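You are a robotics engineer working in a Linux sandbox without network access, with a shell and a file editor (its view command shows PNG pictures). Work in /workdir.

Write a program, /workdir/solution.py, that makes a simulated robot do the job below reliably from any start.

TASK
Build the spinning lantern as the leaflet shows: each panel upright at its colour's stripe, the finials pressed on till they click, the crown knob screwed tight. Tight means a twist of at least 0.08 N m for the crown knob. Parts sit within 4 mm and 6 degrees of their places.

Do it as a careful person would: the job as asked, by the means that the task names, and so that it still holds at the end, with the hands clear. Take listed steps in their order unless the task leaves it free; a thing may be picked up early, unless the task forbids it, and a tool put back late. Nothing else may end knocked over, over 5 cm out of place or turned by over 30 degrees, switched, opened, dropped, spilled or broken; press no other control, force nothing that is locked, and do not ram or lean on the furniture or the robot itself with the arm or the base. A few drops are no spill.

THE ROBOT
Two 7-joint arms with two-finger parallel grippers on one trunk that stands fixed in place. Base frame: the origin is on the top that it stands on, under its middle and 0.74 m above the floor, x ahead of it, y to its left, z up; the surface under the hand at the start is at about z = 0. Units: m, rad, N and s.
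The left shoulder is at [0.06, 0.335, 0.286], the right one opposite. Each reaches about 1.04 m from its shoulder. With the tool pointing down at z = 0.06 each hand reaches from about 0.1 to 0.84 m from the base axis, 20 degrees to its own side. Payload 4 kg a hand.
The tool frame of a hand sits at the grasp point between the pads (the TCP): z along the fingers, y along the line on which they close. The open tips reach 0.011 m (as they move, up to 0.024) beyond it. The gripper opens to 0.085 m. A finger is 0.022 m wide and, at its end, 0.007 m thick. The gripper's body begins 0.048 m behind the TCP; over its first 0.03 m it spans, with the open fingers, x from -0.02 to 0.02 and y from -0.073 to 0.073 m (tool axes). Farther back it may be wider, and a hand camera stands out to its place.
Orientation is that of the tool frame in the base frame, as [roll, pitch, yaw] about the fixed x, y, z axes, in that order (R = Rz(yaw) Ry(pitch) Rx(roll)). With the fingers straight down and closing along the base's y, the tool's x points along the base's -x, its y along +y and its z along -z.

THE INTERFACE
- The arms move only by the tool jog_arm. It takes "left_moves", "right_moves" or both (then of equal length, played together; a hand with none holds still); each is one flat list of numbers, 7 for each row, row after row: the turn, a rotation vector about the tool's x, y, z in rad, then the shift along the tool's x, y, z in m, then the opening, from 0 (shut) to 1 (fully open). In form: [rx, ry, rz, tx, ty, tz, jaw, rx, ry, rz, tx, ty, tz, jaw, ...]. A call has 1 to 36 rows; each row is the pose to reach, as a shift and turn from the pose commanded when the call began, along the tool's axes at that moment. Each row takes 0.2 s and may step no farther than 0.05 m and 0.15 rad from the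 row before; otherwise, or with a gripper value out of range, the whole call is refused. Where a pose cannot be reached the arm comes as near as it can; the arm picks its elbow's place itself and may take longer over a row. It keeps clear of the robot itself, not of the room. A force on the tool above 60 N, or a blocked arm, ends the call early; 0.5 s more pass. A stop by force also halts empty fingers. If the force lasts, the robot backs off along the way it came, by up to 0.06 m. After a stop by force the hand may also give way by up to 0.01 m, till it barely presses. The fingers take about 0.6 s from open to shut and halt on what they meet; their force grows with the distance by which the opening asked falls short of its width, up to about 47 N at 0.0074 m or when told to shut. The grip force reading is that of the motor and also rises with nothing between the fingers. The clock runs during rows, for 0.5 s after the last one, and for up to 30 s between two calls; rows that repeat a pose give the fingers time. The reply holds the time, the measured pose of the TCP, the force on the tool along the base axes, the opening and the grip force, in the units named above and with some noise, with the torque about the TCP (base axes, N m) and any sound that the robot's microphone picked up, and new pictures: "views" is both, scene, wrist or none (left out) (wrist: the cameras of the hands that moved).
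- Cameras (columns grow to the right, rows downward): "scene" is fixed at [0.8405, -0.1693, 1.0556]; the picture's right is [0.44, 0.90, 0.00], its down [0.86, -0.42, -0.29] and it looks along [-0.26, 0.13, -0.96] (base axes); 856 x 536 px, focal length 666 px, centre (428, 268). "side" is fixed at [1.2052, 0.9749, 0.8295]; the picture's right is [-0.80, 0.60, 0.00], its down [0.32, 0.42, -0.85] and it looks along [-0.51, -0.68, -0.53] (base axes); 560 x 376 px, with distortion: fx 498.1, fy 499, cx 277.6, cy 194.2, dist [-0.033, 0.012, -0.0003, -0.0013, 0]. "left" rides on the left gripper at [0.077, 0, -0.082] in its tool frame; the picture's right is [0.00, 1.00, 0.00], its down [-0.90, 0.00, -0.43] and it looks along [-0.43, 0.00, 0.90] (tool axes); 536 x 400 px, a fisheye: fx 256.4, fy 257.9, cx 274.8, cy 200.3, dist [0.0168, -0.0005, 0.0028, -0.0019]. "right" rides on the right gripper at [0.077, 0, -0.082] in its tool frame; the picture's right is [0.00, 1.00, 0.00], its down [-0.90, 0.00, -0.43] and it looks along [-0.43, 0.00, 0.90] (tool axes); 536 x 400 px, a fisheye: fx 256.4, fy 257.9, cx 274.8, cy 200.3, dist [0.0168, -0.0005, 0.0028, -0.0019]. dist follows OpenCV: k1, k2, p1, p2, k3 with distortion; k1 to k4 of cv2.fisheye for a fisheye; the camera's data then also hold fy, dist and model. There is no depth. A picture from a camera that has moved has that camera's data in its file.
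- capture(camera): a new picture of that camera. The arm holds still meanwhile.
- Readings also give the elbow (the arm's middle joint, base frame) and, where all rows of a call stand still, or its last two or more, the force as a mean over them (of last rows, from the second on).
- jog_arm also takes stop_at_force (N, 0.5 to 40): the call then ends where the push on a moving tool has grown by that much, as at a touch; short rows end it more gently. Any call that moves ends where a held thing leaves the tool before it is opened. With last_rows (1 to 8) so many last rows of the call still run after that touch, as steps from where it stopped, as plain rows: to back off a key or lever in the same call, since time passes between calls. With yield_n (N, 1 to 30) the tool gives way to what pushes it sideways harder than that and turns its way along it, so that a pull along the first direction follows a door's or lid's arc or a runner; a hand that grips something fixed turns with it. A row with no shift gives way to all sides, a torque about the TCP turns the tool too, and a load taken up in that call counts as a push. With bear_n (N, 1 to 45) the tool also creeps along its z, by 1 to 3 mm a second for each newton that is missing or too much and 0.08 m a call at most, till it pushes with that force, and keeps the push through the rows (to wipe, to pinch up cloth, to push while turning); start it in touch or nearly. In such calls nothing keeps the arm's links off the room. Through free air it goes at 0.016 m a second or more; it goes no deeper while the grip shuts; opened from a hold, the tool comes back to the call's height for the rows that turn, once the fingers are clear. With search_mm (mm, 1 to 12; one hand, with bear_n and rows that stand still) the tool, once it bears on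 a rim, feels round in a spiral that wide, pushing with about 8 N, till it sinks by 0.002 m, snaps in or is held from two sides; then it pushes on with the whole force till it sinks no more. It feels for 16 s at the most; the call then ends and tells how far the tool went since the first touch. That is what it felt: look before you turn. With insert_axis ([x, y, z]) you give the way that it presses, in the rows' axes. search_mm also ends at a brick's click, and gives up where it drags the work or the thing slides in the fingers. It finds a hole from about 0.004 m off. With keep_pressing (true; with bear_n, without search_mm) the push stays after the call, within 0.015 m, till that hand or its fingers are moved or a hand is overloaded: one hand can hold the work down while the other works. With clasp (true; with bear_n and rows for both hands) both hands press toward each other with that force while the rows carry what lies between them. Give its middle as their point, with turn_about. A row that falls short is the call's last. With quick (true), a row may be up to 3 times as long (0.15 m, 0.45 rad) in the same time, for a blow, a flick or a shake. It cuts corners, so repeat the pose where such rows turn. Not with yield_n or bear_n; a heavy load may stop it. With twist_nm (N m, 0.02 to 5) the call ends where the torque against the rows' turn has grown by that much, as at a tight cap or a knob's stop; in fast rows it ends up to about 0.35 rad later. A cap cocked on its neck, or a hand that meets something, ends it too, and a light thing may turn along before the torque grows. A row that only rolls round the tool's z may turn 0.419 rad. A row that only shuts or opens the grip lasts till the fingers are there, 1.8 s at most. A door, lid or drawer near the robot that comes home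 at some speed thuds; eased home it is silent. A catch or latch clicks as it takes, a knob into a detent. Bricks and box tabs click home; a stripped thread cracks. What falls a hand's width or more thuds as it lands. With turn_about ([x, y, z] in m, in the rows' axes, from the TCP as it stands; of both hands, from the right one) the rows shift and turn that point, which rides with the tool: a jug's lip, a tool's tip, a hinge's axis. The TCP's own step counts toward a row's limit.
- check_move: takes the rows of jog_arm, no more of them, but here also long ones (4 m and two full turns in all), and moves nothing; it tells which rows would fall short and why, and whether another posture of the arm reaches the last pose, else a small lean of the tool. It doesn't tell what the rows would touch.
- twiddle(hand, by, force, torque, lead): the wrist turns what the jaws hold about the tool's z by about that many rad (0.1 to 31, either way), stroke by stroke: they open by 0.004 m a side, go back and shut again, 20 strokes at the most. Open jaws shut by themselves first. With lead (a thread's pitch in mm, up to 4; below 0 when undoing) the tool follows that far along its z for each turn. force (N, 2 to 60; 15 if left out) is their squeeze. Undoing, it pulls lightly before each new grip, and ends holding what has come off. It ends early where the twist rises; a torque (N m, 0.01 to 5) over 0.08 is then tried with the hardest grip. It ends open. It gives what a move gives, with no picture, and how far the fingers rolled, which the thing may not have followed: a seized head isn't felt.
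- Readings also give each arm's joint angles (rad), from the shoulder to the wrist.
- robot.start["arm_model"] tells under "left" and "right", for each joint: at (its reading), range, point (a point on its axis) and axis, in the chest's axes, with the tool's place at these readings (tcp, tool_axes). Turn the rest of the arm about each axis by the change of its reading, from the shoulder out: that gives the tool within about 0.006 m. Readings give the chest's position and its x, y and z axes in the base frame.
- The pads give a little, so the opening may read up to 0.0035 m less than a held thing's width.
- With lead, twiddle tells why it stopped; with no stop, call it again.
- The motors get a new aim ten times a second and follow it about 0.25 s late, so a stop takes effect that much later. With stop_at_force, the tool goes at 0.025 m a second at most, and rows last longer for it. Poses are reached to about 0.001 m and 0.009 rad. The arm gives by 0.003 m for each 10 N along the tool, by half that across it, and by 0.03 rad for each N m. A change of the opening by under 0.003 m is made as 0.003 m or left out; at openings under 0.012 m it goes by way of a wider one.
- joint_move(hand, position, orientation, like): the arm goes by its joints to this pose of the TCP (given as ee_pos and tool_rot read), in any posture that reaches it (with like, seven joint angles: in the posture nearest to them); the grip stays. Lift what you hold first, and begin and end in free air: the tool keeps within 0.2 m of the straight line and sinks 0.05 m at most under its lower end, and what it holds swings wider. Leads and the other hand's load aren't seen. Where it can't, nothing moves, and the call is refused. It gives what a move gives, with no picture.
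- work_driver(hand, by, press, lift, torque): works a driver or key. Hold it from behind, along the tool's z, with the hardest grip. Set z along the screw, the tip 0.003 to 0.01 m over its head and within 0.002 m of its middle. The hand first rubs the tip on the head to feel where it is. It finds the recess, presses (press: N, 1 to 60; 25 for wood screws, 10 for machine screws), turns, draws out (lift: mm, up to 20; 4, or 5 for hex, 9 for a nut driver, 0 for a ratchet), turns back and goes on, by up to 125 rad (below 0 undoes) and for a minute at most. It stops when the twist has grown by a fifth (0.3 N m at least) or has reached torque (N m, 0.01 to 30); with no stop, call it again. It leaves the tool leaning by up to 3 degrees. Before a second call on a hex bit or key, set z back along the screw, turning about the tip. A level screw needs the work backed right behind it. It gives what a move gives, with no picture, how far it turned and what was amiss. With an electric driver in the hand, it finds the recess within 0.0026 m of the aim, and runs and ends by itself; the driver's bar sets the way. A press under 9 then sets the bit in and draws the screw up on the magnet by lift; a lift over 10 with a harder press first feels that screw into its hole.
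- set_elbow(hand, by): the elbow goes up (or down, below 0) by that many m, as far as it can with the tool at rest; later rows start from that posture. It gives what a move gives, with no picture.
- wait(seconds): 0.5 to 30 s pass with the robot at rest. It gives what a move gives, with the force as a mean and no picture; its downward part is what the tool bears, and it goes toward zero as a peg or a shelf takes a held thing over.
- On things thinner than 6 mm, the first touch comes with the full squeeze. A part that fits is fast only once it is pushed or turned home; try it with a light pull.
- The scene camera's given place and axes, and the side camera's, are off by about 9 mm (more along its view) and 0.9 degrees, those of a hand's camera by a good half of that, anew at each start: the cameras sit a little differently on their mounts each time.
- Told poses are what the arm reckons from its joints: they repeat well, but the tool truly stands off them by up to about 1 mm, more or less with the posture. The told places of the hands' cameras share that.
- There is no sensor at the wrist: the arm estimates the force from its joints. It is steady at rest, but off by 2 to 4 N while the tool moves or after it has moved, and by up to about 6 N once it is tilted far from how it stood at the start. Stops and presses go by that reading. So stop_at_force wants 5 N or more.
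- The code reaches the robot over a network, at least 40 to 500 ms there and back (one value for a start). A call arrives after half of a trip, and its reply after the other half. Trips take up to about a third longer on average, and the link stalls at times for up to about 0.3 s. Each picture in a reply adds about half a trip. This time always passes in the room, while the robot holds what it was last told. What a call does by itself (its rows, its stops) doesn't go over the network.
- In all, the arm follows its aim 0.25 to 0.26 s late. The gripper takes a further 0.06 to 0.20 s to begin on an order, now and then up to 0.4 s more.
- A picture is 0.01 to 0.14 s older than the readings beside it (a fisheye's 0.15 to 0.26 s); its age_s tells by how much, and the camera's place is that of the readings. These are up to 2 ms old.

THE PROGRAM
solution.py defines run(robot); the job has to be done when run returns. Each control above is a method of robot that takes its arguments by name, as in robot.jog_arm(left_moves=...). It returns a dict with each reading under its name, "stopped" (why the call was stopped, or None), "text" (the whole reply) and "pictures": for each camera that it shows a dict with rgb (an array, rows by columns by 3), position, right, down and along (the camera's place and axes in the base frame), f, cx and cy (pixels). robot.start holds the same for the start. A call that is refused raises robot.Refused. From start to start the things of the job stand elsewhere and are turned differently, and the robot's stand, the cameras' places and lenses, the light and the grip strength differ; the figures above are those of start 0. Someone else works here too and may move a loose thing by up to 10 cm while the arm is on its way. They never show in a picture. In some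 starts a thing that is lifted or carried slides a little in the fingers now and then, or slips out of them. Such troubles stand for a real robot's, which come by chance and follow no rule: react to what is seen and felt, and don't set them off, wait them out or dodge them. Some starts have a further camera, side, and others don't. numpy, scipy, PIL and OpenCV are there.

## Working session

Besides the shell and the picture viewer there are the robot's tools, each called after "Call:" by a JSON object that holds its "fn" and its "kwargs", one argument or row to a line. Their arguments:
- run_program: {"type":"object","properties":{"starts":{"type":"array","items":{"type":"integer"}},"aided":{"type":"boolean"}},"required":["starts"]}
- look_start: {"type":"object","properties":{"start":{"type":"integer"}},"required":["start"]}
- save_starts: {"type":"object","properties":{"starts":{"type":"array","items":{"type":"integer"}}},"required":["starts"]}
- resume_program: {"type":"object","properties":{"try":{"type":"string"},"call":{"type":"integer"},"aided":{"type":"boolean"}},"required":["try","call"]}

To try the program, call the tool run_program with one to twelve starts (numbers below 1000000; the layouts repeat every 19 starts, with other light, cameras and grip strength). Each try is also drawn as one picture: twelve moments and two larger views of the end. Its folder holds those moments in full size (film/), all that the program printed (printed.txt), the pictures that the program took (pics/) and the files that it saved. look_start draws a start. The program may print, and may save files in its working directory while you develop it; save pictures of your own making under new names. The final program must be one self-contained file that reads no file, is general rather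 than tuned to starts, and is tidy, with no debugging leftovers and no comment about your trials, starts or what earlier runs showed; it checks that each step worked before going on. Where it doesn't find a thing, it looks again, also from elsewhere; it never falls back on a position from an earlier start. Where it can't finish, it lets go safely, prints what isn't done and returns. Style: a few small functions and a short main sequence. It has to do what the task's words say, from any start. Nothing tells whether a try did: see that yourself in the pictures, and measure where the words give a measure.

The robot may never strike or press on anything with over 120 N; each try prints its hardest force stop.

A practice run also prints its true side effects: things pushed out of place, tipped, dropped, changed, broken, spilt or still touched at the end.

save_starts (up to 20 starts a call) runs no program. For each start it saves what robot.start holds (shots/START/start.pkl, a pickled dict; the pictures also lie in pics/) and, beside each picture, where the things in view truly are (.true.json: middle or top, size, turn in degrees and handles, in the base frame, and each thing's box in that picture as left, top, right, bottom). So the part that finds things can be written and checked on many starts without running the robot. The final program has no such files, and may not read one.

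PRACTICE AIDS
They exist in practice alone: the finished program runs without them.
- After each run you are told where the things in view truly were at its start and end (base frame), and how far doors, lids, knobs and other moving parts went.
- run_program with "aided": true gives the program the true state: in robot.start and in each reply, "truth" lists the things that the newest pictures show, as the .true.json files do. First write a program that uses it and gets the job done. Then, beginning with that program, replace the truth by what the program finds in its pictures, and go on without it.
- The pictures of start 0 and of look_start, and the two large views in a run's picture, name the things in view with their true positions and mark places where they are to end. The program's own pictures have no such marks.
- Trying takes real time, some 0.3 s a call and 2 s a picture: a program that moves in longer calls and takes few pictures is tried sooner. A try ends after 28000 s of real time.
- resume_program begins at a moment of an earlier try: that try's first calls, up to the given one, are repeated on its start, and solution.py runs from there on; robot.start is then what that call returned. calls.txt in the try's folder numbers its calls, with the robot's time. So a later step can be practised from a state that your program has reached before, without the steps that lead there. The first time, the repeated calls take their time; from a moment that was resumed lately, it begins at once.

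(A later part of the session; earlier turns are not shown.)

```bash
cd /workdir; ls; ls src dev runs | head -120; wc -l src/*; cat dev/build.sh
```

```text
__pycache__
dev
pics
runs
shots
solution.py
src
start0
dev:
base0.py
build.sh
cal.pkl
collect.py
corr0.pkl
crop.py
dbg.py
digest.sh
dv.py
ld.py
mock.py
mont.py
resume.sh
seg.sh
show.py
slides.py
src_008
src_012
src_014
src_016
src_016b
sum.sh
tset.py
v0.py
vane.py
x_drop.py

runs:
002_start0
003_start0
004_start0
005_start1
005_start2
005_start3
006_start10
006_start11
006_start12
006_start13
006_start14
006_start15
006_start4
006_start5
006_start6
006_start7
006_start8
006_start9
007_start0
007_start14
007_start7
008_start20
008_start21
008_start22
008_start23
008_start24
008_start25
008_start27
008_start28
008_start29
008_start30
008_start31
008_start32
009_start21
009_start22
009_start23
009_start24
009_start25
009_start30
009_start40
009_start41
009_start42
009_start43
009_start44
009_start45
010_start20
010_start21
010_start22
010_start24
010_start25
010_start27
010_start28
010_start29
010_start30
010_start31
010_start32
010_start44
011_start25
012_start20
012_start21
012_start22
012_start24
012_start25
012_start27
012_start28
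012_start29
012_start30
012_start31
012_start32
012_start44
013_start31
014_start19
014_start21
014_start23
014_start26
014_start29
014_start31
014_start33
014_start34
014_start35
014_start36
014_start37
014_start44
015_start33
016_start46
016_start47
016_start48
016_start49
016_start50
016_start51
016_start52
  134 src/a_geom.py
   69 src/b_parts.py
  170 src/c_vision.py
  191 src/c_zfind.py
  166 src/d_arm.py
  238 src/e_bench.py
  244 src/f_plan.py
  497 src/g_job.py
 1709 total
#!/bin/bash
# usage: build.sh [extra files appended]
cd /workdir && cat src/*.py "$@" > solution.py && python3 -m py_compile solution.py && wc -l solution.py
```

```bash
cd /workdir; sed -n 1,620p src/g_job*
```

```text
# ---------------------------------------------------------------- picking

class Slip(Exception):
    """A part has left the fingers."""


def check_hold(arm):
    if not arm.holds():
        raise Slip


def has_fallen(thing):
    return thing.part.racked and is_tumbled(thing.part, thing.pose)


def sight(bench, arm, thing):
    """Looks whether a loose thing is still there, and refines its pose."""
    part, view = thing.part, arm.snap().behind(bench.near(thing))
    twist = 0.5 if part is POST else 20
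    found = refit([view], part, thing.pose, rise=0.5, twist=twist)
    note_fit('sight', view, part, thing.pose, found)  #DBG
    if found.support < 0.5 or found.count < 20:
        return False
    both = refit([view] + thing.views, part, found.pose, (3, 2, 2), rise=0.5, twist=twist)
    note_fit('both', view, part, thing.pose, both)  #DBG
    still = np.linalg.norm(Thing(part, both.pose).middle - Thing(part, found.pose).middle) < 4 * MM and both.support > 0.5
    pose, thing.views = (both.pose, thing.views + [view]) if still else (found.pose, [view])
    if not part.period:
        pose = belly_down(pose) if is_lying(thing.pose) else pose @ turn(z=yaw_of(inv(pose) @ thing.pose))
    thing.pose = rested(part, pose)
    return True


def gripped(arm, part, pose, grip):
    """The load of a hand that was to grip a part at the pose. The fingers centre and square it, but only across the line on which they close."""
    error = to_six(inv(arm.pose) @ pose @ grip.pose) * (1, 0, 1, 0, 1, 0)
    return Thing(part, from_six(error) @ inv(grip.hold))


def grab(bench, plan):
    """Grips the thing as planned and draws it steadily up; tells whether the hand has it."""
    arm, thing, part, grip = plan.arm, plan.thing, plan.thing.part, plan.grip
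    hand = thing.pose @ grip.pose
    back = unit(UP - hand[2, 1] * hand[:3, 1])
    clear = shift(*back * (min(thing.skin[:, 2].max() - apply(hand, skin(fingers(grip.span)))[:, 2].min(), 0.06) + 20 * MM)) @ hand
    arm.move(clear)
    arm.feel((hand, 5 * MM))
    if arm.pose[2, 3] - hand[2, 3] > 2.5 * MM:
        bench.blocked.append(hand)
    elif arm.take(part, grip.span) or grip.hold is not grip.pose:
        load = gripped(arm, part, thing.pose, grip)
        clear = raised(hand, 0.11) if has_fallen(thing) else clear
        arm.move(clear, step=(4 if has_fallen(thing) else 8) * MM)
        if arm.holds():
            arm.load, arm.source = load, None if has_fallen(thing) else thing.pose
            bench.loose.remove(thing)
            return True
    log('  ! grab failed')  #DBG
    arm.grip(grip.opening)
    arm.move(clear, step=0.02)
    return False


def let_go(arm, away=np.zeros(3)):
    """Opens the fingers a little and draws them up off the part, keeping away from what is close behind it."""
    rise = arm.held.skin[:, 2].max() - apply(arm.pose, skin(fingers(arm.span)))[:, 2].min() + 25 * MM
    if away.any():
        arm.move(shift(*away * 0.8 * MM) @ arm.aim)
    arm.opening, arm.load = max(arm.span + (9.2 if arm.load.part.flat else 11) * MM, 12.2 * MM), None
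    arm.grip(arm.opening)
    aside = shift(*away * 2 * MM) @ arm.aim
    arm.move(aside, raised(aside, rise), step=0.02)


def set_down(bench, arm, goal):
    """Sets the held part down outside the lantern."""
    part, hand = arm.load.part, goal @ inv(arm.load.pose)
    bench.travel(arm, raised(hand, 0.02))
    check_hold(arm)
    arm.feel((raised(hand, 8 * MM), 5 * MM), (raised(hand, -4 * MM), 1.5 * MM), force=6)
    log('   stood at %.1f' % ((arm.pose - hand)[2, 3] * 1e3))  #DBG
    let_go(arm)
    if abs(tilt_of(goal) - ROCK) < DEG:
        goal = shift(*apply(goal, (-part.width / 2, 0, 0)) + unit(goal[:3, 0] * (1, 1, 0)) * part.width / 2)
    bench.loose.append(Thing(part, goal))


def put_back(bench, arm):
    """Sets the held part down where it stood, or else on a free spot as it hangs."""
    held = arm.held
    aside = shift(*free_spots(bench, held)[0][:3, 3] - (*held.middle[:2], held.skin[:, 2].min())) @ held.pose
    set_down(bench, arm, aside if arm.source is None else arm.source)


def drag(bench, thing):
    """Drags a panel that lies flat to where it can be gripped, if there is such a place; tells whether there was."""
    plan = plan_drag(bench, thing) if thing.part.flat and abs(thing.pose[2, 0]) > 0.97 else None
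    if plan:
        arm, hand, step = plan.arm, thing.pose @ plan.grip.pose, (Thing(thing.part, plan.goal).middle - thing.middle) * (1, 1, 0)
        log('DRAG', arm.name, 'cost %.2f' % plan.cost, step * 1e3)  #DBG
        arm.opening = 0
        bench.travel(arm, raised(hand, 0.03))
        arm.feel((raised(hand, 6 * MM), 5 * MM), (raised(hand, -8 * MM), 1.5 * MM), force=6)
        arm.play(arm.path(arm.aim, shift(*step) @ arm.aim, 6 * MM), bear_n=6)
        arm.move(raised(arm.aim, 0.04))
        bench.loose.remove(thing)
        bench.look_for(thing.part, thing.middle + step)
    return bool(plan)


def plan_pick(bench, things, goal):
    """Long parts that have fallen come first, as they may be in the way, and small ones that lie come last."""
    for thing in things:
        thing.pose = belly_down(thing.pose) if is_lying(thing.pose) and not thing.part.period else thing.pose
    return (cheapest(plan_salvage(bench, thing, thing.pose) for thing in things if has_fallen(thing))
            or cheapest(plan_carry(bench, thing, goal) for thing in things if not is_lying(thing.pose))
            or cheapest(plan_stand(bench, thing) for thing in things))


def pick(bench, part, goal):
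    """Takes a part of the kind in the way that suits the goal, righting it first if it lies; gives the plan."""
    fresh = []
    for _ in range(10):
        plan = plan_pick(bench, [thing for thing in bench.loose if thing.part is part] or bench.look_for(part), goal)
        if not plan:
            raise Trouble(f"no {part.name} was found")
        arm, thing = plan.arm, plan.thing
        log('PICK', part.name, arm.name, 'cost %.2f' % plan.cost, 'grip', s6(plan.grip.pose), 'open %.0f own %.1f' % (plan.grip.opening * 1e3, plan.grip.cost), 'hold', s6(plan.grip.hold), 'at', s6(thing.pose), 'goal', plan.goal is not None and s6(plan.goal))  #DBG
        if has_fallen(thing) and plan.cost > 1.5 * AWKWARD:
            if drag(bench, thing):
                continue
            if plan.cost > 3 * AWKWARD:
                raise Trouble(f"the {part.name} lies where it can't be gripped")
        arm.opening = plan.grip.opening
        bench.travel(arm, raised(thing.pose @ plan.grip.pose, 0.045 if is_lying(thing.pose) else part.size[2] - part.tips + 0.03))
        if not sight(bench, arm, thing) and thing not in fresh:
            log('  ! not sighted')  #DBG
            bench.loose.remove(thing)
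            fresh = bench.look_for(part, thing.middle)
            continue
        fresh = []
        if grab(bench, plan):
            if has_fallen(thing):
                return regrip(bench, arm, goal)
            if not is_lying(thing.pose):
                return plan
            set_down(bench, arm, plan.goal)
    raise Trouble(f"the {part.name} could not be picked up")


# ---------------------------------------------------------------- passing a fallen part from hand to hand

def find_load(bench, arm):
    """Has the other hand look how a part sits in the fingers, from a rough guess."""
    watcher, held = bench.other(arm), arm.held
    bench.travel(watcher, plan_watch(watcher, [arm.aim], held.middle))
    views = [bench.snap(eye).behind(bench.loose + bench.built) for eye in (arm, watcher)]
    check_hold(arm)
    pads = arm.pose @ shift(z=finger_reach(arm.gap) - PINCH)
    starts = [pads @ shift(aside, 0, out) @ turn(y=swing * DEG) @ inv(pads) @ held.pose
              for aside, out, swing in product((0, -0.012, 0.012), (0, 0.012), (0, -8, 8, -18, 18, -30, 30))]
    best = max((fit(views, held.part.solids, start, (6, 0.5, 6, 1, 6, 1), (10, 7, 4, 3), pads) for start in starts), key=lambda found: found.support)
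    found = fit(views, held.part.solids, best.pose, (3, 0.5, 3, 1, 3, 1), (3, 2, 2), pads)
    for view in views: note_fit('shown', view, held.part, held.pose, found)  #DBG
    log('   in hand change', s6(inv(pads) @ found.pose @ inv(held.pose) @ pads))  #DBG
    if found.support > 0.35:
        arm.load.pose = inv(arm.pose) @ found.pose


def hand_over(bench, giver, plan):
    """Passes the load to the other hand; gives the arm that has it afterwards."""
    taker, held = plan.arm, giver.held
    hand, taker.opening = held.pose @ plan.grip.pose, plan.grip.opening + 4 * MM
    log('HANDOVER to', taker.name, 'cost %.2f' % plan.cost, 'grip', s6(plan.grip.pose), 'hand', s6(hand @ DOWN))  #DBG
    bench.travel(taker, hand @ shift(z=-0.12))
    taker.move(hand @ shift(z=-0.07))
    if not taker.play(taker.path(taker.aim, hand, 5 * MM), stop_at_force=8) and taker.take(held.part, plan.grip.span):
        taker.load, taker.source, giver.load = gripped(taker, held.part, held.pose, plan.grip), None, None
        giver, taker = taker, giver
    taker.grip(taker.span + PLAY)
    taker.move(taker.aim @ shift(z=-0.09), step=0.015)
    check_hold(giver)
    return giver


def regrip(bench, arm, goal):
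    """Passes a part that was picked up anyhow from hand to hand, till one holds it as the goal needs; gives the plan."""
    for _ in range(5):
        plan = plan_handover(bench, arm, goal)
        bench.travel(arm, plan.goal @ inv(arm.load.pose))
        check_hold(arm)
        find_load(bench, arm)
        if plan_fitting(bench, arm, goal).cost > AWKWARD:
            plan = plan_handover(bench, arm, goal, [arm.held.pose])
            arm = hand_over(bench, arm, plan) if plan.cost < 2 * AWKWARD else arm
        plan = plan_fitting(bench, arm, goal)
        log('   fitting cost %.2f' % plan.cost)  #DBG
        if plan.cost <= AWKWARD:
            return plan
    raise Trouble(f"the {plan.thing.part.name} could not be taken the right way up")


# ---------------------------------------------------------------- measuring at the lantern

def needs_watcher(part):
    """Tells whether the part stands so far out of the fingers that the other hand's camera can see how it hangs."""
    return part.size.max() > 0.05


def look(bench, arm, watched):
    """The hands' pictures of the lantern. The first updates its pose, and the other is brought in line with that."""
    base = inv(bench.plinth.pose)
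    model = [Solid(apply(base @ thing.pose, solid.points), solid.tint) for thing in bench.built for solid in thing.part.solids]
    views, lined_up = [], []
    for eye in [arm, bench.other(arm)][:1 + watched]:
        view = bench.snap(eye)
        views.append(view.behind(bench.loose + ([arm.held] if arm.load else [])))
        found = fit([view], model, shift(*bench.plinth.pose[:2, 3]) @ turn(z=yaw_of(bench.plinth.pose)), (2, 2, 0.3, 0.05, 0.05, 1.5))
        note_fit('lantern', view, PLINTH, bench.plinth.pose, found)  #DBG
        if found.support > 0.4 and found.count > 60:
            if lined_up:
                view.pose = bench.plinth.pose @ inv(found.pose) @ view.pose
            else:
                bench.move_lantern(found.pose)
            lined_up.append(view)
    if not lined_up:
        follow_plinth(bench, views)
    return views


def follow_plinth(bench, views):
    """Finds the plinth again after it has been moved."""
    places = likely_places(views, PLINTH, around(bench.plinth.middle, 0.14), 2)
    found = max((refit(views, PLINTH, place, (14, 12, 8, 6, 4, 3, 2)) for place in places), key=lambda found: found.support, default=None)
    log('  ! lantern not seen', found and (s6(found.pose), found.support, found.count))  #DBG
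    if found and found.support > 0.5 and found.count > 100:
        bench.move_lantern(found.pose)


def fit_load(bench, arm, views):
    """Finds how the part sits in the fingers: it may have slid down and swung about the pads."""
    part, pose = arm.load.part, arm.held.pose
    views = [view.behind(bench.built) for view in views]
    pads = upright(arm.pose @ shift(z=finger_reach(arm.gap) - PINCH))
    slack = np.array((1.5, 0.4, 2, 0.4, 2, 0.4) if needs_watcher(part) else (0.15, 0.4, 2, 0.4, 0.8, 0.4))
    swings = [pads @ turn(y=angle * DEG) @ inv(pads) for angle in ((0, -5, 5) if part.size[2] > 0.1 else (0,))]
    starts = [raised(swing @ pose, -drop) for drop in np.arange(0, part.size[2] - part.tips, 6 * MM) for swing in swings]
    fits = [fit(views, part.solids, start, 1.4 * slack, (6, 4, 3), pads) for start in starts]
    best = max(fits, key=lambda found: found.support + 0.03 * (found is fits[0]))
    found = fit(views, part.solids, best.pose, slack, (3, 2, 2), pads)
    for view in views: note_fit('load', view, part, pose, found)  #DBG
    log('   in hand change', s6(inv(pads) @ found.pose @ inv(pose) @ pads), 'first %.2f' % fits[0].support)  #DBG
    if found.support > 0.35:
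        arm.load.pose = inv(arm.pose) @ found.pose


def host_offset(bench, arm, views, seat):
    """How far the tops of the seat's hosts stand off their places."""
    offsets = []
    for host in (host.thing for host in seat.hosts):
        top, screens = (0, 0, host.part.size[2]), bench.near(host) + [arm.held]
        found = fit([view.behind(screens) for view in views], host.part.solids, host.pose, (0.8, 0.8, 0.3, 0.7, 0.7, 2), (6, 4, 3, 2, 2))
        for view in views: note_fit('host', view, host.part, host.pose, found)  #DBG
        offsets.append((apply(found.pose, top) - apply(host.pose, top)) * (found.support > 0.4 and found.count > 15))
    log('   offsets', (np.array(offsets) * 1e3).round(1).tolist())  #DBG
    return np.mean(offsets, axis=0) * (1, 1, 0) if offsets else np.zeros(3)


def is_seated(thing, pose):
    """Tells whether a thing that was found at the pose is where it belongs."""
    error = inv(thing.pose) @ pose
    return np.linalg.norm(error[:3, 3]) < 3.5 * MM and tilt_of(error) < 5 * DEG


def shows_seated(bench, views, thing):
    found = fit([view.behind(bench.near(thing)) for view in views], thing.part.solids, thing.pose, (1.5, 1.5, 1.5, 1.5, 1.5, 2))
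    for view in views: note_fit('placed', view, thing.part, thing.pose, found)  #DBG
    return found.support > 0.4 and found.count > 12 and is_seated(thing, found.pose)


# ---------------------------------------------------------------- placing

NUDGES = [np.zeros(3)] * 2 + [apply(turn(z=(start + way) * DEG), (radius * MM, 0, 0)) for radius, start in ((1.2, 0), (2.1, 30)) for way in (0, 180, 60, 240, 120, 300)]
THREAD, PITCH = 5.8 * MM, 1 * MM  # how far the knob goes down its thread, in all and in one turn
THREAD_TURN = 2 * np.pi * THREAD / PITCH


class Seat:
    """A part's place on the plinth. entry is how far above it the part meets what guides it: the hosts, or else the plinth."""

    def __init__(self, part, pose, entry, hosts=()):
        self.part, self.pose, self.entry, self.hosts, self.thing = part, pose, entry * MM, hosts, None


def post_watcher(bench, arm, seat, home):
    """Brings the free hand's camera to bear on the mouth of the seat, if there is a way."""
    watcher, mouth = bench.other(arm), apply(bench.plinth.pose @ seat.pose, (0, 0, seat.entry + 0.01))
    with suppress(Trouble):
        bench.travel(watcher, plan_watch(watcher, [arm.aim, raised(home, seat.entry), home], mouth))


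def lower(arm, home, entry, offset):
    """Lowers the part through the mouth of its seat, which stands off by the offset, till it touches down."""
    mouth = shift(*offset) @ raised(home, entry)
    level = max(arm.aim[2, 3], mouth[2, 3] + 16 * MM)
    arm.move(*[raised(pose, level - pose[2, 3]) for pose in (arm.aim, mouth)], raised(mouth, 16 * MM))
    arm.feel((raised(mouth, 6 * MM), 5 * MM), (raised(mouth, -6 * MM), 2 * MM), (raised(home, 5 * MM), 5 * MM), (raised(home, -7 * MM), 2 * MM))
    log('   height %.1f' % ((arm.pose - home)[2, 3] * 1e3), 'lateral', (arm.pose - home)[:2, 3] * 1e3)  #DBG
    check_hold(arm)


def insert(bench, plan, seat):
    """Brings the held part into its seat; tells whether it sits there. It draws the part back and measures anew when it catches."""
    arm, spot, watched = plan.arm, inv(bench.plinth.pose) @ plan.goal, needs_watcher(seat.part)

    def home():
        return bench.plinth.pose @ spot @ inv(arm.load.pose)

    def is_home():
        return (arm.pose - home())[2, 3] < min(3 * MM, seat.entry / 2)

    for nudge in NUDGES:
        bench.travel(arm, shift(*unit(home()[:3, 0] * (1, 1, 0)) * -0.035) @ raised(home(), seat.entry + 0.02))
        check_hold(arm)
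        if watched:
            post_watcher(bench, arm, seat, home())
        views = look(bench, arm, watched)
        check_hold(arm)
        fit_load(bench, arm, views)
        arm.heard = ""
        lower(arm, home(), seat.entry, host_offset(bench, arm, views, seat) + nudge)
        if not is_home():
            fit_load(bench, arm, look(bench, arm, watched))
            log('  ! caught; now height %.1f' % ((arm.pose - home())[2, 3] * 1e3))  #DBG
        if is_home():
            return True
        arm.move(raised(arm.aim, max(0, (home() - arm.aim)[2, 3] + seat.entry) + 16 * MM), step=8 * MM)
    return False


def click_finial(arm, finial):
    """Presses on the finial's tip with the shut fingers, harder each time, till it clicks."""
    arm.grip(0)
    tip = apply(finial.pose, (0, 0, FINIAL.size[2]))
    hand = shift(*(tip - apply(arm.aim, (0, 0, finger_reach(0))))) @ arm.aim
    inward = unit((arm.shoulder - tip) * (1, 1, 0))
    for forces in ((16, 24, 32, 40), (40, 15)):
        if "snap" not in arm.heard:
            arm.move(raised(hand, 8 * MM))
            arm.feel((raised(hand, -6 * MM), 2 * MM))
            log('   tip at %.1f' % ((arm.pose - hand)[2, 3] * 1e3))  #DBG
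        for force in forces:
            if "snap" not in arm.heard:
                arm.feel((shift(*(0.15 * inward - UP) * 0.04) @ arm.aim, 2.5 * MM), force=force)
    arm.move(raised(hand, 25 * MM))
    finial.pose = raised(finial.pose, -1.3 * MM)
    return "snap" in arm.heard


def screw_knob(bench, arm):
    """Turns the knob down its thread; tells whether it came tight, and not long before the thread's end."""
    rolled = 0
    while rolled < 2 * THREAD_TURN:
        reply = bench.robot.twiddle(hand=arm.name, by=31, force=30, torque=0.13, lead=PITCH / MM)
        reason, rolled = arm.read(reply), rolled + max(1, reply["fingers rolled"])
        arm.aim, arm.opening = arm.pose, arm.gap
        st(arm, 'twiddle', True)  #DBG
        if reason:
            return "torque" in reason and rolled > THREAD_TURN / 2
    return False


def confirm(bench, arm, thing):
    """Looks whether a thing sits in its place under the hand, if need be from two more sides."""
    if np.linalg.norm(arm.pose[:2, 3] - thing.middle[:2]) > 0.08:
        return False
    for aside in (None, 0.05, -0.1):
        if aside:
            bench.travel(arm, raised(upright(arm.aim), 0.01) @ shift(y=aside))
        if shows_seated(bench, look(bench, arm, needs_watcher(thing.part)), thing):
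            return True
    log('  ! not confirmed')  #DBG
    return False


def is_in_place(bench, arm, thing, felt):
    """Tells whether a part that the hand has let go sits in its place. If that can't be seen, and it lies nowhere else, the feel counts."""
    spot, bench.doubtful = arm.pose[:3, 3], [thing]
    seen = confirm(bench, arm, thing)
    strays = [] if seen else bench.look_for(thing.part, spot)
    bench.doubtful = []
    for stray in strays:
        if is_seated(thing, stray.pose):
            bench.loose.remove(stray)
            return True
    return seen or (felt and not strays)


def centre_vane(bench, vane):
    """A brush of the fingers can leave the spindle leaning in its hole; this draws it upright by the vane wheel's hub."""
    for _ in range(3):
        plan = plan_carry(bench, vane, vane.pose)
        arm, arm.opening = plan.arm, plan.grip.opening
        bench.travel(arm, raised(vane.pose @ plan.grip.pose, 0.07))
        view = look(bench, arm, watched=False)[0].behind(bench.near(vane))
        found = fit([view], VANE.solids, vane.pose, (5, 5, 0.3, 1, 1, 1), (12, 9, 6, 4, 3, 2, 2))
        note_fit('vane', view, VANE, vane.pose, found)  #DBG
        offset, hand = (found.pose - vane.pose)[:2, 3], vane.pose @ plan.grip.pose
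        if found.support < 0.4 or np.linalg.norm(offset) < 2.5 * MM:
            return
        arm.move(shift(*offset, 0.03) @ hand)
        if not arm.feel((shift(*offset) @ hand, 5 * MM)) and arm.take(VANE, VANE.width):
            arm.move(hand, step=2 * MM)
        arm.grip(plan.grip.opening)
        arm.move(raised(arm.aim, 0.04), step=0.02)
    print("Not done: the spindle leans")


def mount(bench, seat):
    """Fetches a part for the seat and fits it, beginning again if it slips out or won't go in."""
    save_state(bench, seat)  #DBG
    part = seat.part
    for _ in range(5):
        fast = False
        try:
            plan = pick(bench, part, bench.plinth.pose @ seat.pose)
            arm = plan.arm
            if not insert(bench, plan, seat):
                log('  ! put back')  #DBG
                put_back(bench, arm)
                continue
            fast = part is not KNOB or screw_knob(bench, arm)
            let_go(arm, (bench.plinth.pose @ seat.pose)[:3, 0] * part.flat)
        except Slip:
            arm = next(arm for arm in bench.arms if arm.load)
            log('SLIP', part.name, s6(arm.pose))  #DBG
            arm.load = None
            arm.grip(arm.span + PLAY)
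        screwed = part is KNOB and fast
        thing = Thing(part, raised(bench.plinth.pose @ seat.pose, -THREAD * screwed))
        if screwed or is_in_place(bench, arm, thing, fast):
            seat.thing = thing
            bench.built.append(thing)
            if part is FINIAL and not click_finial(arm, thing):
                print("Not done: a finial did not click")
            if part is KNOB and not fast:
                print("Not done: the crown knob is not tight")
            return
    raise Trouble(f"the {part.name} could not be fitted")


# ---------------------------------------------------------------- the leaflet

def leaflet(bench):
    """The seats in the leaflet's order; of like parts, the one farthest from the left shoulder comes first."""
    corners = sorted(CORNERS, key=lambda corner: -np.linalg.norm(apply(bench.plinth.pose, np.r_[corner, 0] * MM) - bench.arms[1].shoulder))
    lights = [Seat(LIGHT, shift(x * MM, 0, 18 * MM), 8) for x in (28, -28)]
    spindle = Seat(SPINDLE, shift(z=8.5 * MM), 17.5)
    drum = Seat(DRUM, shift(z=71 * MM), 56.5, [spindle])
    vane = Seat(VANE, shift(z=111 * MM), 16.5, [drum])
    posts = [Seat(POST, shift(x * MM, y * MM, 10 * MM), 16) for x, y in corners]
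    panels = [Seat(part, STRIPES[tint] @ shift(55 * MM, 0, 26 * MM), 110.5, [post for post in posts if post.pose[:3, 3] @ STRIPES[tint][:3, 0] > 0])
              for tint, part in PANELS.items()]
    roof = Seat(ROOF, shift(z=136.3 * MM), 16, posts)
    finials = [Seat(FINIAL, raised(post.pose, 132.5 * MM), 10, [post]) for post in posts]
    return [*lights, spindle, drum, vane, *posts, *panels, roof, *finials, Seat(KNOB, shift(z=156.2 * MM + THREAD), 4.3, [roof])]


def build(bench):
    if bench.plinth is None:  #DBG
        bench.survey()
        bench.seats = leaflet(bench)
    for seat in bench.seats:
        if seat.thing is not None: continue  #DBG
        if seat.part is ROOF:
            centre_vane(bench, next(thing for thing in bench.built if thing.part is VANE))
        mount(bench, seat)


def clear_hands(bench):
    for arm in bench.arms:
        if arm.load:
            with suppress(Slip):
                put_back(bench, arm)
            arm.load = None
    bench.park()


def run(robot):
    bench = Bench(robot)
    for job in (build, clear_hands):
        try:
            job(bench)
        except (Trouble, robot.Refused) as trouble:
            print("Not done:", trouble)
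```

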